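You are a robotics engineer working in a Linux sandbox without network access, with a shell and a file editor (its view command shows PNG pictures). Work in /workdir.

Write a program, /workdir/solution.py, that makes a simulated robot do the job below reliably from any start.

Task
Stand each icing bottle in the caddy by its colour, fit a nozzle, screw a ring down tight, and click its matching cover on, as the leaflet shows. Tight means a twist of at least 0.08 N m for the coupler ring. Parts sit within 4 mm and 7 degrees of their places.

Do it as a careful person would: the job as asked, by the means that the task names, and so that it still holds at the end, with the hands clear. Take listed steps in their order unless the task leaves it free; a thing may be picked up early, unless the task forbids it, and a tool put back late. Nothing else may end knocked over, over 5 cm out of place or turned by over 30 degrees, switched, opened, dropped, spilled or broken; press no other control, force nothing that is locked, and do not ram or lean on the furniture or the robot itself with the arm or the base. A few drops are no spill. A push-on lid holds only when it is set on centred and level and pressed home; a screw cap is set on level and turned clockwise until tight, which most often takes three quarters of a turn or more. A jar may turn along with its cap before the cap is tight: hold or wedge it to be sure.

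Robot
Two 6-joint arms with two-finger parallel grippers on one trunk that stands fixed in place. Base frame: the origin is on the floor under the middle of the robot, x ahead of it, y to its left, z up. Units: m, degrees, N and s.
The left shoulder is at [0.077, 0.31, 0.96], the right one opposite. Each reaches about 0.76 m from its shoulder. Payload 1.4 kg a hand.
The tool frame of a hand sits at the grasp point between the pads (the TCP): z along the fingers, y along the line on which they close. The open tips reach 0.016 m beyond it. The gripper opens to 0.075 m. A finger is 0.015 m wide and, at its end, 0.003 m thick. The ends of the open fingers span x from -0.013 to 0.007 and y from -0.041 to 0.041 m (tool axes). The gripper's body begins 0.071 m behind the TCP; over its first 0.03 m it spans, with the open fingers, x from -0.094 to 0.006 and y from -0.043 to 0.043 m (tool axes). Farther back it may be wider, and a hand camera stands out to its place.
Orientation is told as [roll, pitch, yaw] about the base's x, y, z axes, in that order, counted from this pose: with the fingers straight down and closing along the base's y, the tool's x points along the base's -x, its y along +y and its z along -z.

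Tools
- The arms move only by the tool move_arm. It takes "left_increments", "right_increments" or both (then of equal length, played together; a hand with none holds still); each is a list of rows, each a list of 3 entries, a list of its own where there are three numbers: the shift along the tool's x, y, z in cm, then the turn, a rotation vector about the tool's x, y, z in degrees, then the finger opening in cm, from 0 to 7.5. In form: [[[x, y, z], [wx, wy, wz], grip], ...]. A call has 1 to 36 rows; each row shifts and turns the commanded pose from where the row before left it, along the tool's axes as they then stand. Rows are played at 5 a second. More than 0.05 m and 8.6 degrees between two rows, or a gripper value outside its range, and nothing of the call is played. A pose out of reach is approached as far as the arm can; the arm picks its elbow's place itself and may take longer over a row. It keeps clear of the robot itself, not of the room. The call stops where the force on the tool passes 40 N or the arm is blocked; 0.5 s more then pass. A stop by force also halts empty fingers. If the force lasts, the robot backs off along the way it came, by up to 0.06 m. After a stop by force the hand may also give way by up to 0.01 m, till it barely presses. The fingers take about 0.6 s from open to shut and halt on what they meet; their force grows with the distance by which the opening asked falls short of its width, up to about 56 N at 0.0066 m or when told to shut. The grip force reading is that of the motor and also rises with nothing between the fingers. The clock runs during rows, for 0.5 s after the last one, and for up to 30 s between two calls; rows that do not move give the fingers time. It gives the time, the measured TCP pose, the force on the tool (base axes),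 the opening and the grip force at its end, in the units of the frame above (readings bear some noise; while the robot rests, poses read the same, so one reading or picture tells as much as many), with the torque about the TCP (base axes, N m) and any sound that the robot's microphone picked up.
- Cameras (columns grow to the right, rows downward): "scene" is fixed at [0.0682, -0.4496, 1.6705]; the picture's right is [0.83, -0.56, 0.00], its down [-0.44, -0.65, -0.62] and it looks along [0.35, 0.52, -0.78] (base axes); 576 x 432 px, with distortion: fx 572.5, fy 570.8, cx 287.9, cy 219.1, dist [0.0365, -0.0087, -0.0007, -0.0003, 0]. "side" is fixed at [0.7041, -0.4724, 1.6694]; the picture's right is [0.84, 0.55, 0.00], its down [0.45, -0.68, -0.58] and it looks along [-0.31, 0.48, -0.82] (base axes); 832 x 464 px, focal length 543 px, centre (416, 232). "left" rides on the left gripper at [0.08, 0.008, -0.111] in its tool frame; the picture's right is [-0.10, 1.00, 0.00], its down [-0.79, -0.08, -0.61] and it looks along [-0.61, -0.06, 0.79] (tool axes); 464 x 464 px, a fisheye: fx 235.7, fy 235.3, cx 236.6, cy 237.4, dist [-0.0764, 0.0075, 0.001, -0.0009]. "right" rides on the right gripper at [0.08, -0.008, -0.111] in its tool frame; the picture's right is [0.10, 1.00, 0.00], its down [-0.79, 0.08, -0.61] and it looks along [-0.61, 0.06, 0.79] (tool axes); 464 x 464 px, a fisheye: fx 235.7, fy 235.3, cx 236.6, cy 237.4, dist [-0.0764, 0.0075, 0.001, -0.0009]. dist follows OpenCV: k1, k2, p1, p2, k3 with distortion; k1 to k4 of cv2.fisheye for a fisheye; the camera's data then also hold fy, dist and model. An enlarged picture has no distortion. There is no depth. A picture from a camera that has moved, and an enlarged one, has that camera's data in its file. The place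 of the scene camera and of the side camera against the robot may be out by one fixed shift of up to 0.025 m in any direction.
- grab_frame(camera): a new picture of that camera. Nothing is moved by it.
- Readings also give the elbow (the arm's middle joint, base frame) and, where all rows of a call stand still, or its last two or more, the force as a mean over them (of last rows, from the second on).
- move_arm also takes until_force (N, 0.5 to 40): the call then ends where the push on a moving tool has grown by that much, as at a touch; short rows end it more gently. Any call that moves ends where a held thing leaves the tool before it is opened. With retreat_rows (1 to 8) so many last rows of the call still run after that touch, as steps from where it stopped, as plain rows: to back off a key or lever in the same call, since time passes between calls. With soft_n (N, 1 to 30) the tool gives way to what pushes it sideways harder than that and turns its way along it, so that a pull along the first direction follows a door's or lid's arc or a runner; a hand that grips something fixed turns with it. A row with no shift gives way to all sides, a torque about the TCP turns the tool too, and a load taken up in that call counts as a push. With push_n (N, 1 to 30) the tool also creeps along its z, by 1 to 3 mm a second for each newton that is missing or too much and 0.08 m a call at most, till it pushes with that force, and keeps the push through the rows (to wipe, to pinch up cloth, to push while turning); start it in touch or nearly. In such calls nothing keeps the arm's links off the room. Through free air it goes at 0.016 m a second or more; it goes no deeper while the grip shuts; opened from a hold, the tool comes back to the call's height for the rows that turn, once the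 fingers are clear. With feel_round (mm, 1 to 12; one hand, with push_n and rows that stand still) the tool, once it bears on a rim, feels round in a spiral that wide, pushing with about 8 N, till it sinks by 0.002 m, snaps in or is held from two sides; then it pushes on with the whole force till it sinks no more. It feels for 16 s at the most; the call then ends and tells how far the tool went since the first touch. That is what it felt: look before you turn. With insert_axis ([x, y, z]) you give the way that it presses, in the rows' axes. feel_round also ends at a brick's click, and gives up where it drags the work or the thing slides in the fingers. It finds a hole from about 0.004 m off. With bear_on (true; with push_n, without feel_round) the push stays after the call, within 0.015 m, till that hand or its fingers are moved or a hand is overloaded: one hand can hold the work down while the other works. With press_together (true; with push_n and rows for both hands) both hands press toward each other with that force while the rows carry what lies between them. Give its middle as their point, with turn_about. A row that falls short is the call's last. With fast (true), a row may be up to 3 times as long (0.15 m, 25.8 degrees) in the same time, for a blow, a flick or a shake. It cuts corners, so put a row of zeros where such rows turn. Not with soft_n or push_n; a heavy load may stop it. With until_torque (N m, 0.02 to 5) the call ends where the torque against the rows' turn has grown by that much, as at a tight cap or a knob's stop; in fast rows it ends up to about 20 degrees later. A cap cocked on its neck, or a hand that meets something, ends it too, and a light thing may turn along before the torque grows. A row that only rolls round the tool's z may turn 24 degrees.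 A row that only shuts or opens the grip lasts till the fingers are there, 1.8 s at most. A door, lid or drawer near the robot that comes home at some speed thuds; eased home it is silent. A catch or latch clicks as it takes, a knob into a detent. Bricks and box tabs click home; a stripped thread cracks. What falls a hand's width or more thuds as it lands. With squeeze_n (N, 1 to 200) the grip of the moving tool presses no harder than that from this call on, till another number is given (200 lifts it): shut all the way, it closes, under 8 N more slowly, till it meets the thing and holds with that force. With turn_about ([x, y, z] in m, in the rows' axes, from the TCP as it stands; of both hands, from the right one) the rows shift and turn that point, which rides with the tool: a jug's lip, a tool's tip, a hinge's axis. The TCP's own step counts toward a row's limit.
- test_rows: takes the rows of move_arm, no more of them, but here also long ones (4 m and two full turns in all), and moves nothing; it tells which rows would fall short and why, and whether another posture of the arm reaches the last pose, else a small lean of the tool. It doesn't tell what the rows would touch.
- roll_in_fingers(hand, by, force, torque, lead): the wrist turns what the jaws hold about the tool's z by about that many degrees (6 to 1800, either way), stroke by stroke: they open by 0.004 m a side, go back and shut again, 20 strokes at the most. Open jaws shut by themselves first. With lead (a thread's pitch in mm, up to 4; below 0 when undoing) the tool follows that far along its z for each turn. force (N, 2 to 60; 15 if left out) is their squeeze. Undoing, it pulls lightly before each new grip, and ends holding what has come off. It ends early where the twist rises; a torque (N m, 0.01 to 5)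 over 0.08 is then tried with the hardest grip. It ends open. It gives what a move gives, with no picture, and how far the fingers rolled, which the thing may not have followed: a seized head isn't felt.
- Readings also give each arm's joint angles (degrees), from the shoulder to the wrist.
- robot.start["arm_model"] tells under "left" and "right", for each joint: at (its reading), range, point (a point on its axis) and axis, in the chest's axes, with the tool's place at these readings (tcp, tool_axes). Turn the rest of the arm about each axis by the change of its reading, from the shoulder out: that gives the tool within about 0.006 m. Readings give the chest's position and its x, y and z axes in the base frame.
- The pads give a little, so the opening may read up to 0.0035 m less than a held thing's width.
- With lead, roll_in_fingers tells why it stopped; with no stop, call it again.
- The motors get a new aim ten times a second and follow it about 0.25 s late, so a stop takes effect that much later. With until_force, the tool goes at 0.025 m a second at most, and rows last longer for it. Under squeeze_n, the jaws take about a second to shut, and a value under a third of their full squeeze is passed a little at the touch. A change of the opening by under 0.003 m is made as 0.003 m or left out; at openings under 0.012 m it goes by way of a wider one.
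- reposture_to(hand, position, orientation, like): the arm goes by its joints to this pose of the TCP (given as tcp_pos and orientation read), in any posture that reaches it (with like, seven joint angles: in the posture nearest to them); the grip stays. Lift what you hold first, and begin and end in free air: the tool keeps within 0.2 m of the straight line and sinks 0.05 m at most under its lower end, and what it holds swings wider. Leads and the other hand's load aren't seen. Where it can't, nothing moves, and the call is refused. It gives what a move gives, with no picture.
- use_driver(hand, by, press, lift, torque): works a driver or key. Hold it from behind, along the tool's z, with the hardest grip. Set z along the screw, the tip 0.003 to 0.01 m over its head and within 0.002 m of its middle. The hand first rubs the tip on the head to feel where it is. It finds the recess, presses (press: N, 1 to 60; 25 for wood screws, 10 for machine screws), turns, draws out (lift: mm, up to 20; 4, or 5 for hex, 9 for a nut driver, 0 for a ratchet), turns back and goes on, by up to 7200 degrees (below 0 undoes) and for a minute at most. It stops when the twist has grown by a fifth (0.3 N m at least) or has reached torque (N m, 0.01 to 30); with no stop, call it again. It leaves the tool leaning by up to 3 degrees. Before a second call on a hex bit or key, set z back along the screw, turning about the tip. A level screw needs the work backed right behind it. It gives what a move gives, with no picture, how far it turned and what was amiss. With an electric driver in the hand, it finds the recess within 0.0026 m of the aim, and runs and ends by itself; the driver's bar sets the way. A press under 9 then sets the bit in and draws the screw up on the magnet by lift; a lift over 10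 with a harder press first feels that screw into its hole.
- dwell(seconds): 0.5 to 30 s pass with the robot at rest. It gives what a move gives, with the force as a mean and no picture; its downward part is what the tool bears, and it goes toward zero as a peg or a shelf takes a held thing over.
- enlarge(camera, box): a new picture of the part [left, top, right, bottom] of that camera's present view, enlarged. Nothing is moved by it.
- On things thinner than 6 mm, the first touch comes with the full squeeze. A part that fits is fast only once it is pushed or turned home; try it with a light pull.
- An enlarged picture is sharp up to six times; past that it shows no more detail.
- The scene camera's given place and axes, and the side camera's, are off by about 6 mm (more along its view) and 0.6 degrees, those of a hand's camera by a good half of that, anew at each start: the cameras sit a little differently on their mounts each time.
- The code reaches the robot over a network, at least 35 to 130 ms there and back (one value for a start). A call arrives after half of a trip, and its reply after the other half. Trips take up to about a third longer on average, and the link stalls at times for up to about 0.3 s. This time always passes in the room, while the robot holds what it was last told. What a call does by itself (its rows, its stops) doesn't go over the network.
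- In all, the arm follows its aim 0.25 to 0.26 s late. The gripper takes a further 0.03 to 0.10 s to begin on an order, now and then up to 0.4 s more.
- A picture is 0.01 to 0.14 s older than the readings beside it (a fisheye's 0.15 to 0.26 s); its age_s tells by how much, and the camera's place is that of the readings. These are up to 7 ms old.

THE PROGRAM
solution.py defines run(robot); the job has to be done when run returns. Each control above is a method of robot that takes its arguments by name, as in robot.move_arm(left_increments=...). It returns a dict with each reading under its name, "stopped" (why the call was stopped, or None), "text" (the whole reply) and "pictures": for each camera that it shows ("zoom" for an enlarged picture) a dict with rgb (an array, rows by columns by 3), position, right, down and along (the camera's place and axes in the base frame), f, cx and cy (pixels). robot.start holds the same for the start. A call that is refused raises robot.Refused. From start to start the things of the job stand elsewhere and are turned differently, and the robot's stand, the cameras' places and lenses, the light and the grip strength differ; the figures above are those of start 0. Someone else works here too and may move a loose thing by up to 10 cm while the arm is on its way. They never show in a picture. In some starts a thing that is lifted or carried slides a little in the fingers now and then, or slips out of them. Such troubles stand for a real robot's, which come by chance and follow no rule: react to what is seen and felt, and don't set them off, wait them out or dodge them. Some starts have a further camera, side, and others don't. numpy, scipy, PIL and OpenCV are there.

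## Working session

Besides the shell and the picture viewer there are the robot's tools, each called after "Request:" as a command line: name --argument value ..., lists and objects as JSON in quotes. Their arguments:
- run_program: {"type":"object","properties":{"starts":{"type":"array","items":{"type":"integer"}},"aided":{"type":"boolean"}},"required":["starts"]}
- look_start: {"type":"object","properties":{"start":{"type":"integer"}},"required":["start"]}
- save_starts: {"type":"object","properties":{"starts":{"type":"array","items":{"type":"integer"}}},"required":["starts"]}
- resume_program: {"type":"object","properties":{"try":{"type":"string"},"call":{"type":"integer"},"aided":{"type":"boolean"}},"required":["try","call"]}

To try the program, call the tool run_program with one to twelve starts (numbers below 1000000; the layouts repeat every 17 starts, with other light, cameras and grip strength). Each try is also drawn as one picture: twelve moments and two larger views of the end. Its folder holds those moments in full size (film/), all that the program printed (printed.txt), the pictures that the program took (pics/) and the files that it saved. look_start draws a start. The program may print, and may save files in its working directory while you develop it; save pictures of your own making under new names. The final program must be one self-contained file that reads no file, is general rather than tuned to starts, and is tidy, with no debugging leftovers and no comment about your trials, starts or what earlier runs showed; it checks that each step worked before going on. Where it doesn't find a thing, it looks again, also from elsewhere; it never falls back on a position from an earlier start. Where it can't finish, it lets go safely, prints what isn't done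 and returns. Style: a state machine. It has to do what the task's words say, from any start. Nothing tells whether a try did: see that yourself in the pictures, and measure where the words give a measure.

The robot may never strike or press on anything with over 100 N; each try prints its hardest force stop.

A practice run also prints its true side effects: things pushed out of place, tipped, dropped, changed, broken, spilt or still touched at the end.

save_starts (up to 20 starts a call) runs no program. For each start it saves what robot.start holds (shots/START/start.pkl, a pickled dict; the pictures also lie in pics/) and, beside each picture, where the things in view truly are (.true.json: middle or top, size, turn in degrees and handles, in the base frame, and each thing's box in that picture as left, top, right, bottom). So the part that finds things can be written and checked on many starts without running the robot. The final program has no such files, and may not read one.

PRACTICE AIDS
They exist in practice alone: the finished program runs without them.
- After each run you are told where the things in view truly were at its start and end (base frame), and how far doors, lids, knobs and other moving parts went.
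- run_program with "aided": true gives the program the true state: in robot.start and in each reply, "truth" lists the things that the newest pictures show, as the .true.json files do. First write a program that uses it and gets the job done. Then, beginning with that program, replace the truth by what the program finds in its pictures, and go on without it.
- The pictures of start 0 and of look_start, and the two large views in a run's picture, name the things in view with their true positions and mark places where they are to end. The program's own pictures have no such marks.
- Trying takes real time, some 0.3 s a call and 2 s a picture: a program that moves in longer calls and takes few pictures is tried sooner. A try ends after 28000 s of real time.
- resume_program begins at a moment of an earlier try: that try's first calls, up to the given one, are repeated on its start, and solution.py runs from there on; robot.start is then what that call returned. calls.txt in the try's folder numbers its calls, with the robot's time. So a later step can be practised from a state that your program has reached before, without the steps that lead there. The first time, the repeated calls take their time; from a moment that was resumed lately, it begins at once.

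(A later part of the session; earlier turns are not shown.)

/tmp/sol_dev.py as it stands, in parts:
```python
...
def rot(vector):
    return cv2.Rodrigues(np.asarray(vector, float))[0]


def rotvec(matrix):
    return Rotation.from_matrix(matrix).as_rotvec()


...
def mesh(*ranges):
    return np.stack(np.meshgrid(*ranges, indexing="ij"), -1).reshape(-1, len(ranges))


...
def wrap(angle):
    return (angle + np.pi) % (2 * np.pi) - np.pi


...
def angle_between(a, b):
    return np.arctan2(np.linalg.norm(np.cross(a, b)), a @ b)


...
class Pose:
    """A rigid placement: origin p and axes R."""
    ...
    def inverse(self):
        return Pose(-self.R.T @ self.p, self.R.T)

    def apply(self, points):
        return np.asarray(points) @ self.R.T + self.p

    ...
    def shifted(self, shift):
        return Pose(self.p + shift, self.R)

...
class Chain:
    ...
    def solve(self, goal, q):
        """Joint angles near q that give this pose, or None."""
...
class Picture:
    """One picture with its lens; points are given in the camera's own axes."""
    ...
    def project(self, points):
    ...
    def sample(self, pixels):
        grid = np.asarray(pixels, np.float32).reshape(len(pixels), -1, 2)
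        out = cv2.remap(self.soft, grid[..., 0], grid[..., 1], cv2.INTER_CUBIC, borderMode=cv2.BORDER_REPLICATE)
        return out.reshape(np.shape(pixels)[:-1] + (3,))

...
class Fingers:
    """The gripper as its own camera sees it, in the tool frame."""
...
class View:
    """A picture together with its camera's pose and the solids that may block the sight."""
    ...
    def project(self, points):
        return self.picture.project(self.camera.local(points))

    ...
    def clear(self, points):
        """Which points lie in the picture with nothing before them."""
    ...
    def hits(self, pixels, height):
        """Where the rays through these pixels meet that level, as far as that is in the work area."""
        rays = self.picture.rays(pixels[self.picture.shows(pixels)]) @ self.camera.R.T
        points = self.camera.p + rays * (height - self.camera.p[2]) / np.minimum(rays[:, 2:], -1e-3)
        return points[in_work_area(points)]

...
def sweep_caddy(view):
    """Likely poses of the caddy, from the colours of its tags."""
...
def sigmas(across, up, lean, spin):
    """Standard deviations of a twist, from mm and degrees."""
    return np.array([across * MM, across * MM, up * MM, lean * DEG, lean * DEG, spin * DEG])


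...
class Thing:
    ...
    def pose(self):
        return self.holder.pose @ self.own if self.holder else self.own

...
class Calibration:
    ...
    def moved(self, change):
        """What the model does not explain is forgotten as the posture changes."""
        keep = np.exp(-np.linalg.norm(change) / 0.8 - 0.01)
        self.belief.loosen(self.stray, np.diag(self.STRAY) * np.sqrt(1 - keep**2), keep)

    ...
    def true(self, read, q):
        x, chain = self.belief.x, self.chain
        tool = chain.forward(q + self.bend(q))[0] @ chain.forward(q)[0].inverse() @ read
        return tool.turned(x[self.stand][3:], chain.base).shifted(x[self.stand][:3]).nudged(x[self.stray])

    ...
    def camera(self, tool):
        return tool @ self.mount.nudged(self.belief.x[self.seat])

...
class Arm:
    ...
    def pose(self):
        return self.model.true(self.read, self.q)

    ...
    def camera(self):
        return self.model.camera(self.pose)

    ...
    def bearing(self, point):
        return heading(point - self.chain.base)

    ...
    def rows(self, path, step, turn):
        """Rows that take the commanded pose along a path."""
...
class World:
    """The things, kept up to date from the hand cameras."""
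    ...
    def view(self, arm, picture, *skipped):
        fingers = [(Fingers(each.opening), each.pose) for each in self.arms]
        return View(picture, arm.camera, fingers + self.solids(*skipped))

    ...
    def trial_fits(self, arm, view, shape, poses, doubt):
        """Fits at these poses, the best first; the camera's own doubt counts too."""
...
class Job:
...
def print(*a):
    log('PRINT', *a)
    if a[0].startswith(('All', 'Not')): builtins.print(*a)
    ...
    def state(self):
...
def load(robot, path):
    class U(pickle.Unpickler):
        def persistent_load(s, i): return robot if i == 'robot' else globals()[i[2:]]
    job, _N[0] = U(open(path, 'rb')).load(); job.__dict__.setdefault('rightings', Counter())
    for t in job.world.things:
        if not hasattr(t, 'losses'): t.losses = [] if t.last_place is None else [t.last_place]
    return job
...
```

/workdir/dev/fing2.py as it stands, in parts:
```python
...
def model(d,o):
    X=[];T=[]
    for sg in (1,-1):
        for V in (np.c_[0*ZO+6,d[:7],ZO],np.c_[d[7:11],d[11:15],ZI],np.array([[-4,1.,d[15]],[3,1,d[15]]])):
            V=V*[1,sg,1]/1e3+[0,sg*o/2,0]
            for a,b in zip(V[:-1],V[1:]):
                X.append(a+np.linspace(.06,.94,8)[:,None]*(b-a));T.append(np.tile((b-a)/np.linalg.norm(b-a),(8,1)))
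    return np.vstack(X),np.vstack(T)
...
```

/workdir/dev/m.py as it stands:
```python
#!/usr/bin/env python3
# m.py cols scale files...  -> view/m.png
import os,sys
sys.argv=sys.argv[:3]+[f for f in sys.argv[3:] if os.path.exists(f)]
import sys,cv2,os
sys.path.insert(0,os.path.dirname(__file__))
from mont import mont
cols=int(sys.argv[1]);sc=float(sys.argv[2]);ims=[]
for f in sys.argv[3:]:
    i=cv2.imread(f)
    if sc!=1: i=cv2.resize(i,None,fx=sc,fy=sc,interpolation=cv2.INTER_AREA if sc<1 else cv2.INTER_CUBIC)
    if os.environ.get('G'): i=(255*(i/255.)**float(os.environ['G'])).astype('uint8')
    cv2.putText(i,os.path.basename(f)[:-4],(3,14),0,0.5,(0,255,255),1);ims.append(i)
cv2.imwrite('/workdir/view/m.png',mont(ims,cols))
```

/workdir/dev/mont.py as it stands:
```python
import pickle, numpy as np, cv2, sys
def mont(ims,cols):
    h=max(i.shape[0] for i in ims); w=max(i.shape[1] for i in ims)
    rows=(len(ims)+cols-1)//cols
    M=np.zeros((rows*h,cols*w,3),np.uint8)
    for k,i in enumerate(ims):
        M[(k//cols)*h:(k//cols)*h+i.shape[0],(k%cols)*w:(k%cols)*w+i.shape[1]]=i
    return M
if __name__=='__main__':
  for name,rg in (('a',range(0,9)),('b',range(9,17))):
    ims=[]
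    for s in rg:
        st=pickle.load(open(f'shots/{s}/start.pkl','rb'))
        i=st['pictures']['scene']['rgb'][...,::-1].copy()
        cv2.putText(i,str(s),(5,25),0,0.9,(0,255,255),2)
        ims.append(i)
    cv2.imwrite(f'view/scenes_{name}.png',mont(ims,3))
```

```bash
cd /workdir && sed -n 1,106p src/b_vision.py; sed -n 316,571p src/b_vision.py
```

```text
# ---------------------------------------------------------------- pictures

PINK, YELLOW, GREEN, BLUE, PALE, WOOD, OTHER = range(7)
COLOUR_NAMES = ("pink", "yellow", "green", "blue")


def colour_classes(rgb):
    hue, richness, level = np.moveaxis(cv2.cvtColor(rgb / 255, cv2.COLOR_RGB2HSV), -1, 0)
    return np.select([level < 0.06,
                      ((hue > 315) | (hue < 14)) & (richness > 0.28),
                      (hue > 38) & (hue < 65) & (richness > 0.62),
                      (hue >= 65) & (hue < 150) & (richness > 0.35),
                      (hue > 185) & (hue < 245) & (richness > 0.27),
                      richness < 0.35,
                      (hue >= 14) & (hue < 42)],
                     [OTHER, PINK, YELLOW, GREEN, BLUE, PALE, WOOD], OTHER)


class Picture:
    """One picture with its lens; points are given in the camera's own axes."""

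    def __init__(self, data):
        self.rgb = data["rgb"]
        self.size = np.array(self.rgb.shape[1::-1])
        self.focal = np.array([data["f"], data.get("fy", data["f"])], float)
        self.centre = np.array([data["cx"], data["cy"]], float) - 0.5
        self.lens = data.get("model")
        self.dist = np.array(data.get("dist", np.zeros(5)), float)
        axes = np.array([data["right"], data["down"], data["along"]], float).T
        self.given = Pose(data["position"], Rotation.from_matrix(axes).as_matrix())
        self.soft = cv2.GaussianBlur(self.rgb.astype(np.float32), (0, 0), 0.7 if self.lens else 1.0)
        self.classes = colour_classes(self.soft)

    def project(self, points):
        xy, z, k = points[..., :2], points[..., 2:], self.dist
        if self.lens == "fisheye":
            r = np.linalg.norm(xy, axis=-1, keepdims=True) + 1e-12
            a = np.minimum(np.arctan2(r, z), 1.5)
            u = xy / r * a * (1 + a**2 * (k[0] + a**2 * (k[1] + a**2 * (k[2] + a**2 * k[3]))))
        else:
            u = xy / np.maximum(z, 1e-3)
            r2 = np.minimum((u * u).sum(-1, keepdims=True), 2.0)
            u = u * (1 + r2 * (k[0] + r2 * k[1]))
        return u * self.focal + self.centre

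    def rays(self, pixels):
        u = (np.asarray(pixels, float) - self.centre) / self.focal
        seen = np.linalg.norm(u, axis=-1, keepdims=True) + 1e-12
        a, k = seen, self.dist
        for _ in range(8):
            a = seen / (1 + a**2 * (k[0] + a**2 * k[1]))
        if self.lens == "fisheye":
            return np.concatenate([u / seen * np.sin(a), np.cos(a)], -1)
        return unit(np.concatenate([u / seen * a, np.ones_like(a)], -1))

    def shows(self, pixels, border=3):
        inside = ((pixels > border) & (pixels < self.size - 1 - border)).all(-1)
        if self.lens == "fisheye":
            inside &= np.linalg.norm(pixels - self.centre, axis=-1) < self.size[0] / 2 - border
        return inside

    def sample(self, pixels):
        grid = np.asarray(pixels, np.float32).reshape(len(pixels), -1, 2)
        out = cv2.remap(self.soft, grid[..., 0], grid[..., 1], cv2.INTER_CUBIC, borderMode=cv2.BORDER_REPLICATE)
        return out.reshape(np.shape(pixels)[:-1] + (3,))

    def class_at(self, pixels):
        column, row = np.moveaxis(np.clip(np.rint(pixels), 0, self.size - 1).astype(int), -1, 0)
        return np.where(self.shows(pixels), self.classes[row, column], OTHER)


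# ---------------------------------------------------------------- shapes

COMPASS = np.array([flat(k * np.pi / 4)[:2] for k in range(8)])
ANY, LIGHT, DARK, TINT = range(4)     # what marks an edge; LIGHT and DARK tell of its inner side


class Edges:
    """Points on a shape's visible edges, each with a tangent, a step to the inner side and a cue."""

    def __init__(self, points, tangents, inward, cues):
        self.points, self.tangents, self.inward, self.cues = points, tangents, inward, cues

    @staticmethod
    def join(parts):
        return Edges(*(np.concatenate([getattr(e, name) for e in parts])
                       for name in ("points", "tangents", "inward", "cues")))

    @staticmethod
    def circle(centre, radius, cue, gap):
        a = np.linspace(0, 2 * np.pi, max(16, int(2 * np.pi * radius / gap)), endpoint=False)
        out = np.c_[np.cos(a), np.sin(a), 0 * a]
        return Edges(centre + radius * out, np.cross(UP, out), -out, np.full(len(a), cue))

    @staticmethod
    def line(a, b, inward, cue, gap):
        a, b = np.asarray(a, float), np.asarray(b, float)
        n = max(2, int(np.linalg.norm(b - a) / gap))
        share = (np.arange(n)[:, None] + 0.5) / n
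        return Edges(a + share * (b - a), np.tile(unit(b - a), (n, 1)), np.tile(inward, (n, 1)), np.full(n, cue))

    def only(self, keep):
        return Edges(self.points[keep], self.tangents[keep], self.inward[keep], self.cues[keep])


# ---------------------------------------------------------------- fitting shapes to pictures

def edge_strength(step, colour, cues):
    """How well a colour step towards the inner side fits each cue, relative to the brightness there."""
    level = np.linalg.norm(colour, axis=-1) + 25
    light = (step * unit(colour)).sum(-1)
    tint = np.sqrt(np.maximum((step * step).sum(-1) - light**2, 0))
    cues = cues.reshape((-1,) + (1,) * (light.ndim - 1))
    light = np.select([cues == LIGHT, cues == DARK, cues == TINT],
                      [np.maximum(light, 0), np.maximum(-light, 0), 0.3 * np.abs(light)], np.abs(light))
    return np.hypot(light, tint * np.where((cues == LIGHT) | (cues == DARK), light > 0, 2.5)) / level


class View:
    """A picture together with its camera's pose and the solids that may block the sight."""

    def __init__(self, picture, camera, blockers=()):
        self.picture, self.camera, self.blockers = picture, camera, blockers

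    def project(self, points):
        return self.picture.project(self.camera.local(points))

    def pixel_size(self, point):
        local = self.camera.local(point)
        slant = 1.0 if self.picture.lens else max(unit(local)[2], 0.5) ** 1.5
        return slant * np.linalg.norm(local) / self.picture.focal[0]

    def clear(self, points):
        """Which points lie in the picture with nothing before them."""
        keep = self.picture.shows(self.project(points))
        grow = 0.6 * MM + 1.5 * self.pixel_size(points.mean(0))
        for shape, pose in self.blockers:
            if keep.any():
                keep[keep] = ~shape.hides(pose.local(points[keep]), pose.local(self.camera.p), grow)
        return keep

    def outline(self, shape, pose, spacing=3.0, depth=1.0):
        """Visible edge points with their pixels, inward normals and cues, and the share not hidden.

        What is hidden is judged as if the shape stood that many times as far from the camera.
        """
        gap = max(spacing * self.pixel_size(pose.apply(shape.middle)), 0.5 * MM)
        edges = shape.edges(pose.local(self.camera.p), gap)
        keep = self.clear(self.camera.p + depth * (pose.apply(edges.points) - self.camera.p))
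        edges = edges.only(keep)
        points = pose.apply(edges.points)
        pixels = self.project(points)
        along = unit(self.project(points + 1e-4 * edges.tangents @ pose.R.T) - pixels)
        normals = along[:, ::-1] * [-1, 1]
        inner = self.project(points + 1e-4 * edges.inward @ pose.R.T) - pixels
        normals *= np.where((inner * normals).sum(1) < 0, -1, 1)[:, None]
        return points, pixels, normals, edges.cues, keep.mean()

    def nearest_edges(self, pixels, normals, cues, reach):
        """The distance along each normal to the likeliest edge, and that edge's strength."""
        steps = np.arange(-reach - 1, reach + 1.01, 0.5)
        line = pixels[:, None] + normals[:, None] * steps[:, None]
        side = normals[:, None, ::-1] * [-1, 1]
        colours = sum(self.picture.sample(line + k * side) for k in (-1, 0, 1)) / 3
        change = colours[:, 2:] - colours[:, :-2]
        strength = edge_strength(change, (colours[:, 2:] + colours[:, :-2]) / 2, cues)
        peak = (strength[:, 1:-1] >= strength[:, 2:]) & (strength[:, 1:-1] > strength[:, :-2])
        appeal = np.where(peak, np.sqrt(strength[:, 1:-1]), 0) * np.exp(-0.7 * (steps[2:-2] / reach) ** 2)
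        rows, best = np.arange(len(pixels)), appeal.argmax(1) + 1
        found = np.where(appeal.max(1) > 0, strength[rows, best], 0)
        size = np.linalg.norm(change, axis=2)
        best = np.clip(best + np.stack([size[rows, best + k] for k in (-1, 0, 1)]).argmax(0) - 1, 1, len(steps) - 4)
        a, b, c = (size[rows, best + k] for k in (-1, 0, 1))
        fine = np.clip(0.5 * (a - c) / np.minimum(a - 2 * b + c, -1e-6), -1, 1)
        return steps[best + 1] + 0.5 * fine, found

    def contrast(self, places, normals, cues, step):
        """How well an outline matches the picture; places holds, for each edge point, a row of pixels."""
        across = normals[:, None] * max(0.7, step * 0.6)
        inner, outer = self.picture.sample(places + across), self.picture.sample(places - across)
        strength = edge_strength(inner - outer, (inner + outer) / 2, cues)
        return (self.picture.shows(places) * strength / (strength + 0.12)).mean(0)

    def match(self, shape, pose, shifts, step):
        """How well the shape matches the picture at each of these shifts from the pose."""
        points, _, normals, cues, share = self.outline(shape, pose)
        if len(points) < 12 or share < 0.35:
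            return np.zeros(len(shifts))
        keep = evenly(len(points), 60)
        return self.contrast(self.project(points[keep, None] + shifts), normals[keep], cues[keep], step)

    def hits(self, pixels, height):
        """Where the rays through these pixels meet that level, as far as that is in the work area."""
        rays = self.picture.rays(pixels[self.picture.shows(pixels)]) @ self.camera.R.T
        points = self.camera.p + rays * (height - self.camera.p[2]) / np.minimum(rays[:, 2:], -1e-3)
        return points[in_work_area(points)]

    def class_at(self, points):
        return self.picture.class_at(self.project(points))

    def colour_of(self, shape, pose):
        """The colour class that most of the part's skin shows, or None if there is no such class."""
        points = shape.skin_points(pose.p, pose.axis, self.camera.p, np.linspace(-0.9, 0.9, 9)[:, None])
        if shape is BOTTLE and unit(self.camera.p - pose.p) @ pose.axis > np.cos(28 * DEG):
            points = pose.apply(BOTTLE_TIP)
        counts = np.bincount(self.class_at(points[self.clear(points)]), minlength=OTHER + 1)
        return int(counts.argmax()) if counts.max() >= max(2, 0.6 * counts.sum()) else None

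    def shows_reversed(self, shape, pose):
        """Whether the part's ends show the other way round: a bottle's neck hides the table, a cover's bore is dark."""
        if shape is BOTTLE:
            neck = pose.apply(np.outer(np.arange(66, 90, 2) * MM, UP))
            return pose.axis[2] < 0.5 and (self.clear(neck) & (self.class_at(neck) == WOOD)).mean() > 0.5
        slant = unit(self.camera.p - pose.apply(shape.middle)) @ pose.axis
        if shape is not COVER or abs(slant) < 0.55:
            return False
        end = UP * shape.height * (slant > 0)
        circles = [pose.apply(Edges.circle(end, r * shape.hollow, ANY, MM).points) for r in (0.7, 1.18)]
        if not all(self.clear(circle).all() for circle in circles):
            return False
        inner, outer = (self.picture.sample(self.project(circle)).sum(1) for circle in circles)
        shade = np.percentile(inner, 15) / np.median(outer)
        return shade < 0.66 if slant > 0 else shade > 0.85

    def rough_twist(self, shape, pose, spread):
        """The likeliest twist that slides the shape's outline onto its best match in the picture."""
        points, pixels, normals, cues, _ = self.outline(shape, pose)
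        if len(points) < 12:
            return np.zeros(6)
        anchor = points.mean(0)
        lens = self.slopes(anchor[None])[0] @ twist_map(pose.apply(shape.middle), anchor)[:3]
        doubt = lens @ spread @ lens.T + np.eye(2)
        reach = min(3.5 * np.sqrt(np.linalg.eigvalsh(doubt)[-1]), 90.0)
        step = max(1.0, reach / 30)
        shifts, keep = mesh(*[np.arange(-reach, reach + 1e-6, step)] * 2), evenly(len(points), 160)
        match = self.contrast(pixels[keep, None] + shifts, normals[keep], cues[keep], step)
        shift = shifts[np.argmax(match - 0.004 * ((shifts @ np.linalg.inv(doubt)) * shifts).sum(1))]
        return spread @ lens.T @ np.linalg.solve(doubt, shift)

    def fit(self, shape, pose, spread, guess=None):
        """Fits the shape's pose to the picture, given the covariance of the twist about its middle."""
        centre = pose.apply(shape.middle)
        start, to_foot = Pose(centre, pose.R), Pose(-shape.middle)
        twist = start.twist_to(guess @ Pose(shape.middle)) if guess else self.rough_twist(shape, pose, spread)
        scale = 1.0 if self.picture.lens else max(1.3, 0.4 * MM / self.pixel_size(centre))
        for reach in np.array([4, 3.5, 3, 2, 2, 1.5]) * scale:
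            now = start.nudged(twist)
            depth = np.linalg.norm(centre - self.camera.p) / np.linalg.norm(now.p - self.camera.p)
            points, pixels, normals, cues, share = self.outline(shape, now @ to_foot, depth=depth)
            if len(points) < 12:
                return None
            misses, strength = self.nearest_edges(pixels, normals, cues, reach)
            pull = np.einsum("ni,nij->nj", normals, self.slopes(points))
            J = np.c_[pull, np.cross(points - now.p, pull)]
            wanted = misses + J @ twist
            trust = np.clip((strength - 0.012) / 0.04, 0, 1) / (0.6 * scale) ** 2
            for _ in range(4):
                left = wanted - J @ twist
                weights = trust / (1 + (left / (0.3 * reach)) ** 2) ** 2
                info, evidence = J.T @ (J * weights[:, None]), J.T @ (weights * wanted)
                twist = spread @ np.linalg.solve(np.eye(6) + info @ spread, evidence)
        agree = (np.abs(wanted - J @ twist) < 0.6 * scale) & (strength > 0.025)
        facing = np.maximum(COMPASS @ normals.T, 0) ** 4
        weakest = (facing @ agree / (facing.sum(1) + 1)).min()
        return Fit(start.nudged(twist) @ to_foot, info, evidence, agree.mean(), weakest, share)

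    def slopes(self, points):
        """Pixels moved per metre that the points move along each base axis."""
        pixels = self.project(points)
        return np.stack([(self.project(points + 1e-5 * e) - pixels) / 1e-5 for e in np.eye(3)], -1)


class Fit:
    """A fitted pose and what the picture tells of its twist.

    share is how much of the outline is in sight, quality how much of that the picture bears out, and weakest
    the same for the side of the outline that fares worst.
    """

    def __init__(self, pose, info, evidence, quality, weakest, share):
        self.pose, self.info, self.evidence = pose, info, evidence
        self.quality, self.weakest, self.share = quality, weakest, share


# ---------------------------------------------------------------- finding things

def best_apart(found, gap, count):
    """The best of these (score, pose, middle) finds whose middles lie apart."""
    kept = []
    for score, pose, middle in sorted(found, key=lambda find: -find[0]):
        if score > 0.2 and len(kept) < count and all(np.linalg.norm(middle - m) > gap for _, m in kept):
            kept.append((pose, middle))
    return [pose for pose, _ in kept]


def sweep_part(view, shape, stances, classes):
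    """Likely poses of a part that rests in one of these stances (poses over the origin), either way round."""
    step = 1.4 if view.picture.lens else 2.5 if len(stances) == 1 else 3.5
    pixels = mesh(*[np.arange(0, size, step) for size in view.picture.size])
    found = []
    for stance in stances:
        middle = stance.apply(shape.middle)
        feet = view.hits(pixels, middle[2]) - middle + stance.p
        feet = feet[np.isin(view.class_at(shape.skin_points(feet, stance.axis, view.camera.p)), classes)]
        tiles, tile_of = np.unique(np.rint(feet[:, :2] / 0.04) @ [1000, 1], return_inverse=True)
        for tile in range(len(tiles)):
            some = feet[tile_of == tile]
            centre = some.mean(0)
            if len(some) > 3 and view.pixel_size(centre) < max(shape.finest, 1.8 * MM):
                scores = view.match(shape, Pose(centre, stance.R), some - centre, step)
                pose = Pose(some[scores.argmax()], stance.R)
                found.append((scores.max(), pose, pose.apply(shape.middle)))
    poses = best_apart(found, shape.radius, 14)
    return poses + [pose.turned(np.pi * UP, pose.apply(UP * shape.skin)) for pose in poses if len(stances) > 1]


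def sweep_slide(view, shape, pose, tool):
    """The likeliest pose of a held part that has slid down between the pads, and perhaps swung."""
    closing, pinch = tool.R[:, 1], tool.apply(PINCH)
    shifts = mesh(np.arange(-4, 4.1) * MM, np.arange(0, 0.3 * shape.height, MM)) @ [np.cross(closing, UP), -UP]
    found = []
    for swing in np.arange(-12, 13, 6) * DEG:
        swung = pose.turned(swing * closing, pinch)
        scores = view.match(shape, swung, shifts, 2.5)
        found.append((scores.max(), swung.shifted(shifts[scores.argmax()])))
    return max(found, key=lambda find: find[0])[1]


def sweep_caddy(view):
    """Likely poses of the caddy, from the colours of its tags."""
    pixels = mesh(*[np.arange(0, size, 2.0) for size in view.picture.size])
    spots = view.hits(pixels, TABLE_Z + CADDY.HEIGHT)
    classes = view.class_at(spots)
    tinted = [spots[classes == colour] for colour in range(4)]
    tinted = [some[evenly(len(some), 1200)] for some in tinted]
    found = []
    for yaw in np.arange(0, 360, 3) * DEG:
        R = rot(yaw * UP)
        tags = CADDY.TAGS @ R.T
        feet = np.vstack([some - tag for some, tag in zip(tinted, tags)])
        feet = feet[(view.class_at(feet[:, None] + tags) == np.arange(4)).sum(1) >= 3]
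        tiles, tile_of = np.unique(np.rint(feet[:, :2] / 0.06) @ [1000, 1], return_inverse=True)
        for tile in range(len(tiles)):
            centre = feet[tile_of == tile].mean(0)
            shifts = mesh(np.arange(-24, 25, 2), np.arange(-20, 21, 2), [0]) * MM @ R.T
            scores = view.match(CADDY, Pose(centre, R), shifts, 2.5)
            found.append((scores.max(), Pose(centre + shifts[scores.argmax()], R), centre + tags[0]))
    return best_apart(found, 0.02, 4)


def sweep_leaflet(view, caddy):
    """Likely poses of the leaflet, which stands behind the caddy."""
    centre = caddy.p + [0.12, 0.04, 0]
    shifts = mesh(np.arange(-90, 110, 4), np.arange(-160, 160, 4), [0]) * MM
    found = []
    for yaw in np.arange(-12, 12.1, 1.5) * DEG:
        scores = view.match(LEAFLET, Pose(centre, rot(yaw * UP)), shifts, 3)
        pose = Pose(centre + shifts[scores.argmax()], rot(yaw * UP))
        found.append((scores.max(), pose, pose.p))
    return best_apart(found, 0.01, 2)
```

```bash
cd /workdir && python3 dev/m.py 3 1.1 runs/036_start405/dbg/00{04,07,11,15,18,24}.jpg
```

```text
(no output)
```

View /workdir/view/m.png

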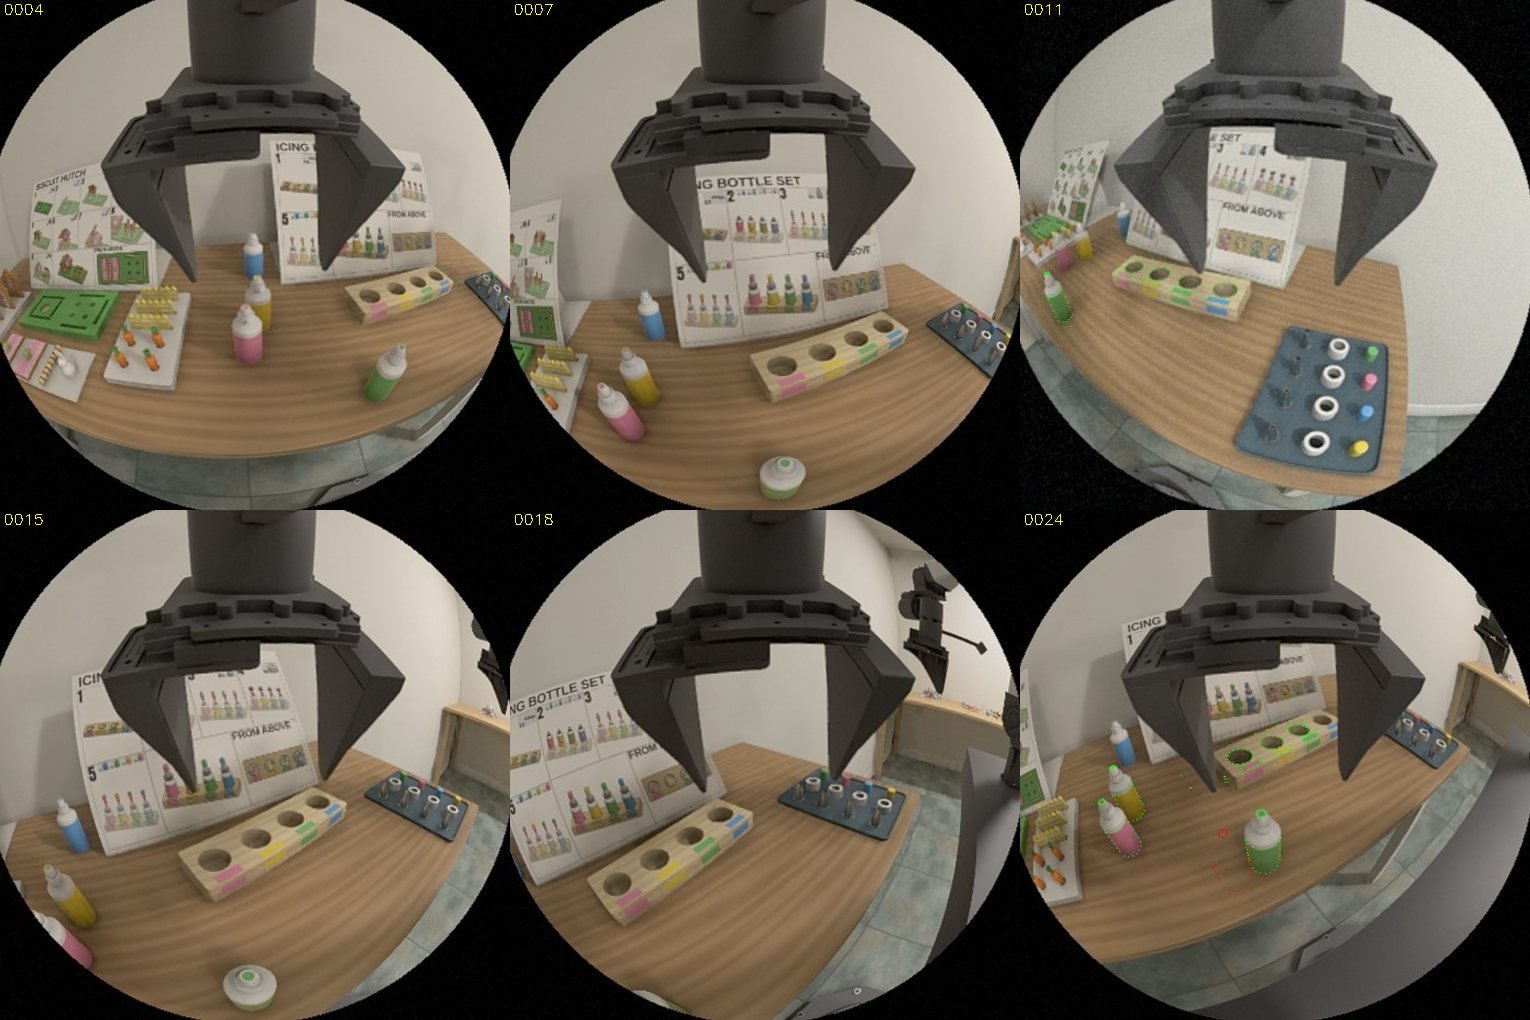

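```bash
cd /workdir && ls runs/035_start312/pics | head -14; cat runs/035_start312/pics/000_left.json | head -c 600; echo; ls shots | wc -l; ls shots | tr '\n' ' '; ls shots/$(ls shots | head -1) shots/$(ls shots | head -1)/pics; sed -n '/^class Calib/,$p' src/c_filter.py; sed -n 1,55p src/c_filter.py
```

```text
000_left.json
000_left.png
000_right.json
000_right.png
000_scene.json
000_scene.png
000_side.json
000_side.png
004_left.json
004_left.png
008_left.json
008_left.png
013_right.json
013_right.png
{"position": [0.2191, 0.4032, 1.072], "right": [0.0936, 0.9956, 0.0082], "down": [0.7879, -0.0791, 0.6107], "along": [0.6087, -0.0507, -0.7918], "f": 235.7, "cx": 236.6, "cy": 237.4, "fy": 235.3, "dist": [-0.0764, 0.0075, 0.001, -0.0009], "model": "fisheye", "age_s": 0.168}
17
0 1 10 11 12 13 14 15 16 2 3 4 5 6 7 8 9 shots/0:
pics
start.pkl

shots/0/pics:
000_left.json
000_left.png
000_left.true.json
000_right.json
000_right.png
000_right.true.json
000_scene.json
000_scene.png
000_scene.true.json
000_side.json
000_side.png
000_side.true.json
class Calibration:
    """Where one arm's tool and camera truly are, for given readings."""

    STRAY = sigmas(0.6, 0.6, 0.25, 0.25)

    def __init__(self, belief, chain, mount):
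        self.belief, self.chain, self.mount = belief, chain, mount
        self.stand = belief.add(sigmas(6, 6, 1.0, 1.0))
        self.offsets = belief.add(np.array([1.0, 1.0, 1.0, 2.5, 2.0, 2.0]) * DEG)
        self.sag = belief.add(np.array([0.001, 0.1, 0.15, 1.0, 1.0, 0.001]) * DEG)
        self.seat = belief.add(sigmas(2.4, 2.4, 0.35, 0.35))
        belief.loosen(self.seat, np.r_[4 * MM * mount.axis, 0, 0, 0][:, None])
        self.stray = belief.add(self.STRAY)

    def moved(self, change):
        """What the model does not explain is forgotten as the posture changes."""
        keep = np.exp(-np.linalg.norm(change) / 0.8 - 0.01)
        self.belief.loosen(self.stray, np.diag(self.STRAY) * np.sqrt(1 - keep**2), keep)

    def bend(self, q):
        return self.belief.x[self.offsets] + self.belief.x[self.sag] * self.chain.weight_torque(q)

    def true(self, read, q):
        x, chain = self.belief.x, self.chain
        tool = chain.forward(q + self.bend(q))[0] @ chain.forward(q)[0].inverse() @ read
        return tool.turned(x[self.stand][3:], chain.base).shifted(x[self.stand][:3]).nudged(x[self.stray])

    def posture(self, goal, q):
        """The joint readings, near q, at which the tool is truly at the goal; None if there are none."""
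        x = self.belief.x
        plain = goal.nudged(-x[self.stray]).shifted(-x[self.stand][:3]).turned(-x[self.stand][3:], self.chain.base)
        bent = self.chain.solve(plain, q)
        return None if bent is None else bent - self.bend(bent - x[self.offsets])

    def camera(self, tool):
        return tool @ self.mount.nudged(self.belief.x[self.seat])

    def sensitivity(self, tool, q, point):
        H, J = self.belief.blank(), self.chain.jacobian(q, point)
        H[:, self.stand] = twist_map(self.chain.base, point)
        H[:, self.offsets] = J
        H[:, self.sag] = J * self.chain.weight_torque(q)
        H[:, self.stray] = twist_map(tool.p, point)
        return H


# ---------------------------------------------------------------- what is known of the arms and things

def sigmas(across, up, lean, spin):
    """Standard deviations of a twist, from mm and degrees."""
    return np.array([across * MM, across * MM, up * MM, lean * DEG, lean * DEG, spin * DEG])


class Belief:
    """One Kalman filter over the arms' errors and the poses of the things."""

    def __init__(self):
        self.x, self.P = np.zeros(0), np.zeros((0, 0))

    def add(self, doubt):
        where = slice(len(self.x), len(self.x) + len(doubt))
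        self.x, self.P = np.pad(self.x, (0, len(doubt))), np.pad(self.P, (0, len(doubt)))
        self.loosen(where, np.diag(doubt))
        return where

    def loosen(self, where, root, keep=1.0):
        """Keeps that share of what is known of these states and adds the covariance root @ root.T."""
        self.x[where] *= keep
        self.P[where, :] *= np.reshape(keep, (-1, 1))
        self.P[:, where] *= keep
        self.P[where, where] += root @ root.T

    def redefine(self, where, H):
        """Lets these states stand for the errors that H draws from the whole state."""
        change = np.eye(len(self.x))
        change[where] = H
        self.x[where], self.P = 0, change @ self.P @ change.T

    def blank(self):
        return np.zeros((6, len(self.x)))

    def update(self, H, fit, floor):
        gain = self.P @ H.T @ np.linalg.inv(np.eye(6) + fit.info @ (H @ self.P @ H.T + floor))
        self.x += gain @ fit.evidence
        self.P -= gain @ fit.info @ H @ self.P
        self.P = (self.P + self.P.T) / 2


class Thing:
    """A thing with an estimated pose, relative to its holder (an arm or another thing) if it has one."""

    def __init__(self, belief, shape, colour=None):
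        self.belief, self.shape, self.colour = belief, shape, colour
        self.where = belief.add(np.zeros(6))
        self.anchor = self.holder = None
        self.fast, self.losses = False, []

    def __str__(self):
        return self.shape.name if self.colour is None else f"{COLOUR_NAMES[self.colour]} {self.shape.name}"
```

```bash
cd /workdir && cat > dev/sv.py <<'EOF'
# offline survey on any run's pictures
from rp import *
import types,copy
DEG,MM,UP=S.DEG,S.MM,S.UP
def truth(layout):
    T={}
    for f in glob.glob(f'/workdir/shots/{layout}/pics/*.true.json'):
        d=json.load(open(f));d=d if isinstance(d,list) else d.get('things',d)
        for t in d: T[(t['name'],)+tuple(np.round(t['centre'],2))]=t
    return list(T.values())
def runs(least=17):
    seen={}
    for d in sorted(glob.glob('/workdir/runs/0*_start*')):
        n=int(d.split('start')[1])
        if int(os.path.basename(d)[:3])>=least and len(glob.glob(d+'/pics/*.json'))>10: seen.setdefault(n,d)
    return seen
def pictures(d,most=3,whole=True):
    fs=sorted((f for f in glob.glob(d+'/pics/*.json') if 'true' not in f and not os.path.basename(f).startswith('000')),key=lambda f:int(os.path.basename(f).split('_')[0]))
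    out=[]
    for f in fs:
        j=json.load(open(f))
        if whole and not j.get('model'): continue
        j['rgb']=cv2.imread(f[:-4]+'png')[...,::-1].copy();j['name']=os.path.basename(f)[:-5];out.append(j)
        if len(out)>=most: break
    return out
def world(layout):
    st=pickle.load(open(f'/workdir/shots/{layout}/start.pkl','rb'))
    return S.World(types.SimpleNamespace(start=st))
def pose_arm(w,j):
    p=S.Picture(j);p.n=0
    arm=w.left if 'left' in j['name'] else w.right if 'right' in j['name'] else min(w.arms,key=lambda a:np.linalg.norm(a.camera.p-p.given.p))
    read=p.given@arm.model.mount.inverse()
    seed=np.r_[arm.q[0]+S.wrap(arm.bearing(read.p)-arm.bearing(arm.read.p))/arm.chain.axes[0,2],np.array([30,90,50,90,0])*DEG]
    q=arm.chain.solve(read,seed);arm.model.moved(q-arm.q);arm.q=q;arm.read=read;w.link.state[arm.side+'_opening']=.075
    return arm,p
def caddy_truth(layout):
    t=next(t for t in truth(layout) if 'caddy' in t['name'])
    return S.Pose(np.r_[t['centre'][:2],.74],S.rot(t.get('turn_deg',t.get('turn'))*DEG*UP))
EOF
cd dev && python3 -c "
from sv import *
print(truth(14)[:2]);print(len(runs()))
for l in (0,3,7,11):
    w=world(l);print(w.left.model.mount.p,S.rotvec(w.left.model.mount.R))
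"
```

```text
[{'name': 'bottle caddy', 'centre': [0.495, 0.028, 0.754], 'size': [0.266, 0.08, 0.028], 'yaw': -83.0, 'tilt': 0, 'foot_top_z': [0.74, 0.768], 'box': [146, 202, 295, 261]}, {'name': 'pink icing bottle', 'centre': [0.409, 0.343, 0.787], 'size': [0.038, 0.038, 0.094], 'yaw': 18.0, 'tilt': 0, 'foot_top_z': [0.74, 0.834], 'box': [378, 178, 414, 222]}]
95
[ 0.0807  0.0085 -0.11  ] [-0.4975 -0.5467  1.5998]
[ 0.0816  0.0069 -0.1095] [-0.496  -0.5457  1.6042]
[ 0.0797  0.0073 -0.1104] [-0.4973 -0.5462  1.5999]
[ 0.0801  0.0089 -0.1099] [-0.497  -0.5472  1.6002]
```

```bash
cd /workdir/dev && sed -i "s/t.get('turn_deg',t.get('turn'))/t['yaw']/" sv.py && cat > sv1.py <<'EOF'
from sv import *
C=S.CADDY;rows=[]
items=list(runs().items())[int(sys.argv[1])::2]
for n,d in items:
    w=world(n%17);T=caddy_truth(n%17)
    for j in pictures(d):
        arm,p=pose_arm(w,j);view=S.View(p,arm.camera,[(S.Fingers(.075),arm.pose)])
        poses=[T.shifted(T.R@[a,b,0]) for a in (-.015,0,.015) for b in (-.02,0,.02)]
        fits=w.trial_fits(arm,view,C,poses,S.sigmas(4,1,.5,3))
        fits=[f for f in fits if f.quality>.7]
        t=__import__('time').time();sw=w.trial_fits(arm,view,C,S.sweep_caddy(view),S.sigmas(4,1,.5,3))
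        if not fits: continue
        f=fits[0];cols=[]
        for tag in C.TAGS:
            pts=f.pose.apply(tag+S.mesh([-10,-5,0,5,10],[-1.5,1.5],[0])*MM);k=view.clear(pts)
            cols.append(np.median(p.sample(view.project(pts[k])),0) if k.sum()>3 else np.full(3,np.nan))
        pts=f.pose.apply(np.c_[(np.arange(3)-1)*.066,[-.015]*3,[.028]*3]);cols.append(np.median(p.sample(view.project(pts)),0))
        got=None if not sw or sw[0].quality<=.7 else float(np.linalg.norm(view.project(sw[0].pose.apply(C.middle))-view.project(f.pose.apply(C.middle))))
        rows.append((n,j['name'],f.quality,f.share,np.array(cols),got,f.pose.p,f.pose.R))
pickle.dump(rows,open(f'/tmp/sv1_{sys.argv[1]}.pkl','wb'))
EOF
time (python3 sv1.py 0 & sleep 3; python3 sv1.py 1; wait)
python3 - <<'EOF'
import pickle,numpy as np,cv2
R=sum((pickle.load(open(f'/tmp/sv1_{k}.pkl','rb')) for k in (0,1)),[])
print(len(R))
H=np.array([cv2.cvtColor((r[4][None]/255).astype(np.float32),cv2.COLOR_RGB2HSV)[0] for r in R]);H[:,0,0]=(H[:,0,0]+180)%360-180
np.set_printoptions(precision=2,suppress=True,linewidth=200)
for k,nm in enumerate('pink yellow green blue wood'.split()):
    print(nm,*[np.nanpercentile(H[:,k,c],[0,2,10,50,90,98,100]) for c in (0,1)])
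for r,h in zip(R,H):
    if r[5] is None or r[5]>6: print(r[0],r[1],round(r[2],2),round(r[3],2),r[5] and round(r[5]),h[:,0].round(),h[:,1])
EOF
```

```text
279
pink [-18.78 -12.79 -11.02  -4.98   1.9    5.73   7.95] [0.37 0.4  0.42 0.46 0.5  0.51 0.52]
yellow [40.59 41.48 43.01 45.21 48.06 49.3  49.76] [0.61 0.65 0.69 0.75 0.8  0.81 0.83]
green [ 72.23  81.06  86.91  96.67 104.94 109.3  115.67] [0.44 0.46 0.48 0.51 0.55 0.56 0.57]
blue [125.78 196.22 200.21 204.54 207.35 209.15 211.15] [0.03 0.15 0.26 0.41 0.51 0.55 0.6 ]
wood [32.24 33.28 35.13 37.3  40.92 42.6  44.04] [0.35 0.38 0.4  0.46 0.49 0.51 0.53]
104 010_right 0.87 0.56 None [ 2. 44. 91. nan 38.] [0.45 0.72 0.53  nan 0.47]
112 010_right 0.81 0.9 None [  6.  44.  87. 202.  37.] [0.46 0.71 0.52 0.32 0.47]
126 009_left 0.87 1.0 None [ -8.  45. 101. 205.  37.] [0.51 0.8  0.53 0.47 0.48]
128 014_right 0.76 0.63 None [ 3. 45. 92. nan 37.] [0.41 0.69 0.5   nan 0.43]
130 005_left 0.75 0.96 None [  1.  44.  87. 203.  38.] [0.45 0.72 0.51 0.26 0.47]
130 013_right 0.76 0.54 None [ 4. 45. 90. nan 36.] [0.45 0.71 0.52  nan 0.47]
201 005_left 0.92 1.0 None [ -3.  47.  95. 204.  39.] [0.46 0.75 0.52 0.34 0.45]
201 009_left 0.95 1.0 None [ -7.  47. 103. 203.  39.] [0.49 0.8  0.54 0.48 0.47]
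205 014_right 0.89 1.0 None [ -6.  47. 105. 207.  38.] [0.43 0.72 0.5  0.53 0.4 ]
209 013_right 0.77 0.89 None [  8.  46.  95. 206.  39.] [0.43 0.66 0.48 0.36 0.42]
211 014_right 0.93 1.0 None [  0.  41.  91. 203.  33.] [0.49 0.79 0.55 0.39 0.53]
215 009_left 0.89 1.0 None [ -6.  45. 101. 207.  36.] [0.49 0.78 0.52 0.47 0.45]
215 014_right 0.83 0.57 None [-3. 46. 96. nan 37.] [0.42 0.71 0.51  nan 0.43]
244 005_left 0.77 0.98 None [  3.  44.  80. 193.  38.] [0.41 0.64 0.47 0.12 0.42]
143 009_left 0.86 1.0 None [ -9.  46. 102. 205.  39.] [0.49 0.79 0.52 0.47 0.45]
143 014_right 0.85 1.0 None [ -1.  43.  92. 206.  35.] [0.46 0.76 0.53 0.41 0.49]
303 005_left 0.88 1.0 None [ -8.  47.  98. 204.  39.] [0.44 0.73 0.5  0.41 0.4 ]
303 009_left 0.95 1.0 None [-12.  47. 106. 205.  39.] [0.48 0.78 0.52 0.5  0.42]
305 005_left 0.73 1.0 None [ -5.  48.  96. 209.  41.] [0.38 0.64 0.46 0.38 0.36]
313 009_left 0.88 1.0 None [-14.  50. 110. 206.  43.] [0.46 0.76 0.5  0.53 0.41]
315 004_left 0.73 0.72 None [ nan  46.  88. 201.  40.] [ nan 0.72 0.5  0.25 0.46]
315 008_left 0.81 1.0 None [ -3.  47.  97. 202.  40.] [0.45 0.76 0.53 0.39 0.46]
317 009_left 0.91 1.0 None [ -7.  47. 105. 205.  41.] [0.46 0.77 0.52 0.5  0.43]
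401 013_right 0.85 0.9 None [  1.  45.  95. 203.  37.] [0.42 0.7  0.51 0.42 0.44]
405 005_left 0.88 1.0 None [-10.  46.  97. 206.  37.] [0.46 0.72 0.48 0.37 0.4 ]
405 009_left 0.93 1.0 None [-12.  46. 104. 206.  37.] [0.48 0.76 0.49 0.48 0.42]
6 003_left 0.77 0.94 None [  7.  43.  72. 132.  38.] [0.47 0.66 0.49 0.05 0.48]
109 004_left 0.8 0.99 None [ -6.  47.  97. 205.  39.] [0.46 0.76 0.51 0.36 0.44]
109 006_left 0.85 1.0 None [ -9.  47. 105. 205.  39.] [0.48 0.79 0.52 0.48 0.45]
113 004_left 0.85 0.96 None [ -5.  48.  99. 204.  42.] [0.42 0.71 0.49 0.39 0.4 ]
113 006_left 0.93 1.0 None [ -9.  49. 107. 205.  43.] [0.45 0.76 0.51 0.51 0.41]
116 004_left 0.86 1.0 None [ -7.  49.  97. 206.  41.] [0.43 0.7  0.48 0.32 0.4 ]
116 006_left 0.85 1.0 None [-11.  49. 105. 207.  41.] [0.46 0.75 0.5  0.47 0.4 ]
125 005_left 0.74 0.98 None [  3.  46.  84. 197.  40.] [0.4  0.61 0.44 0.15 0.4 ]
129 013_right 0.81 0.89 None [  6.  42.  86. 205.  37.] [0.45 0.68 0.49 0.3  0.44]
133 009_left 0.91 1.0 None [ -8.  46. 101. 204.  38.] [0.49 0.79 0.53 0.46 0.46]
206 013_right 0.76 0.52 None [ 6. 41. 81. nan 34.] [0.49 0.71 0.52  nan 0.47]
210 008_left 0.73 0.99 None [ -2.  43.  83. 208.  36.] [0.44 0.7  0.47 0.17 0.45]
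214 013_right 0.73 0.93 None [  1.  47.  92. 207.  40.] [0.37 0.64 0.46 0.34 0.41]
223 014_right 0.75 0.55 None [ 3. 44. 87. nan 36.] [0.44 0.69 0.5   nan 0.44]
308 014_right 0.76 0.52 None [ 2. 44. 87. nan 36.] [0.43 0.68 0.5   nan 0.45]
314 005_left 0.75 1.0 None [ -5.  47.  91. 206.  42.] [0.42 0.69 0.46 0.23 0.41]
316 014_right 0.83 0.93 None [  3.  49.  96. 202.  44.] [0.39 0.67 0.5  0.41 0.42]
320 005_left 0.93 1.0 None [-10.  49. 103. 205.  41.] [0.44 0.73 0.5  0.46 0.39]
320 008_left 0.93 1.0 None [-13.  49. 109. 206.  41.] [0.47 0.77 0.51 0.54 0.4 ]
402 014_right 0.75 0.54 None [ 2. 43. 87. nan 34.] [0.46 0.72 0.52  nan 0.48]
real	3m53.465s
user	7m6.411s
sys	0m30.242s
```

```bash
cd /workdir/dev && cat > sv2.py <<'EOF'
from sv import *
C=S.CADDY
R=sum((pickle.load(open(f'/tmp/sv1_{k}.pkl','rb')) for k in (0,1)),[]);RS=runs()
for r in R:
    if (r[5] is None or r[5]>6) and r[2]>.8 and r[3]>.85:
        n=r[0];w=world(n%17);j=next(j for j in pictures(RS[n]) if j['name']==r[1]);arm,p=pose_arm(w,j);view=S.View(p,arm.camera,[(S.Fingers(.075),arm.pose)])
        F=S.Pose(r[6],r[7]);tags=F.apply(C.TAGS);g=view.hits(view.project(tags),.768)
        poses=S.sweep_caddy(view);out=[]
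        for P in poses:
            f=w.trial_fits(arm,view,C,[P],S.sigmas(4,1,.5,3));px=view.project(P.apply(C.TAGS))-view.project(tags)
            out.append((np.abs(px).max().round(),round(float(f[0].quality),2) if f else None))
        print(n,r[1],'z',round(F.p[2]*1e3),'lean',round(S.angle_between(F.axis,UP)/DEG,1),'pitch',(np.linalg.norm(np.diff(g,axis=0),axis=1)*1e3).round(),[(int(a),b) for a,b in out])
EOF
python3 sv2.py
```

```text
112 010_right z 707 lean 5.3 pitch [59. 59. 59.] [(9, 0.34), (12, 0.33), (12, 0.28), (109, 0.33)]
126 009_left z 766 lean 5.0 pitch [73. 74. 75.] [(10, 0.63), (8, 0.33), (8, 0.32), (84, 0.29)]
201 005_left z 716 lean 4.4 pitch [60. 60. 59.] [(9, 0.37), (7, 0.4), (366, 0.33), (361, 0.39)]
201 009_left z 715 lean 4.8 pitch [60. 58. 57.] [(10, 0.31), (9, 0.39), (212, 0.2), (210, 0.27)]
205 014_right z 719 lean 3.5 pitch [59. 60. 60.] [(6, 0.34), (5, 0.36)]
211 014_right z 720 lean 3.4 pitch [62. 62. 62.] [(4, 0.62), (4, 0.64)]
215 009_left z 725 lean 3.3 pitch [63. 62. 61.] [(8, 0.41), (143, 0.26)]
143 009_left z 762 lean 5.3 pitch [72. 73. 74.] [(6, 0.38), (6, 0.34), (21, 0.26), (10, 0.34)]
143 014_right z 724 lean 3.2 pitch [63. 63. 63.] [(4, 0.61), (5, 0.6)]
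303 005_left z 712 lean 4.0 pitch [59. 59. 59.] [(8, 0.34), (8, 0.37), (362, 0.31), (158, 0.27)]
303 009_left z 712 lean 4.1 pitch [59. 58. 57.] [(9, 0.41), (204, 0.24), (205, 0.3), (213, 0.26)]
313 009_left z 763 lean 5.1 pitch [72. 73. 75.] [(7, 0.39), (7, 0.33), (10, 0.37), (98, 0.34)]
315 008_left z 761 lean 3.2 pitch [71. 72. 72.] [(6, 0.68), (8, 0.53), (101, 0.33)]
317 009_left z 723 lean 2.8 pitch [62. 62. 61.] [(9, 0.39), (18, 0.34), (159, 0.32)]
401 013_right z 712 lean 4.6 pitch [59. 60. 60.] [(5, 0.4), (6, 0.3), (9, 0.33)]
405 005_left z 719 lean 4.1 pitch [61. 61. 61.] [(6, 0.4), (6, 0.56), (360, 0.31), (159, 0.25)]
405 009_left z 718 lean 3.7 pitch [60. 59. 58.] [(7, 0.24), (8, 0.3), (206, 0.17), (216, 0.24)]
109 006_left z 765 lean 5.6 pitch [73. 74. 76.] [(12, 0.65), (12, 0.65), (11, 0.28), (80, 0.29)]
113 004_left z 715 lean 3.3 pitch [61. 60. 60.] [(6, 0.53), (10, 0.33)]
113 006_left z 721 lean 3.3 pitch [62. 61. 60.] [(8, 0.45), (17, 0.26)]
116 004_left z 716 lean 4.3 pitch [60. 60. 60.] [(7, 0.35), (10, 0.36), (159, 0.23)]
116 006_left z 717 lean 4.2 pitch [60. 59. 57.] [(8, 0.29), (8, 0.3), (206, 0.15), (208, 0.23)]
129 013_right z 711 lean 4.1 pitch [59. 59. 60.] [(9, 0.35), (6, 0.43)]
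133 009_left z 718 lean 4.1 pitch [60. 59. 58.] [(8, 0.25), (10, 0.28), (204, 0.21), (210, 0.22)]
316 014_right z 702 lean 5.2 pitch [57. 57. 58.] [(11, 0.4), (8, 0.35), (10, 0.31)]
320 005_left z 713 lean 4.2 pitch [60. 59. 59.] [(9, 0.45), (9, 0.42), (161, 0.26)]
320 008_left z 715 lean 4.4 pitch [60. 58. 57.] [(9, 0.3), (9, 0.4), (205, 0.26), (206, 0.2)]
```

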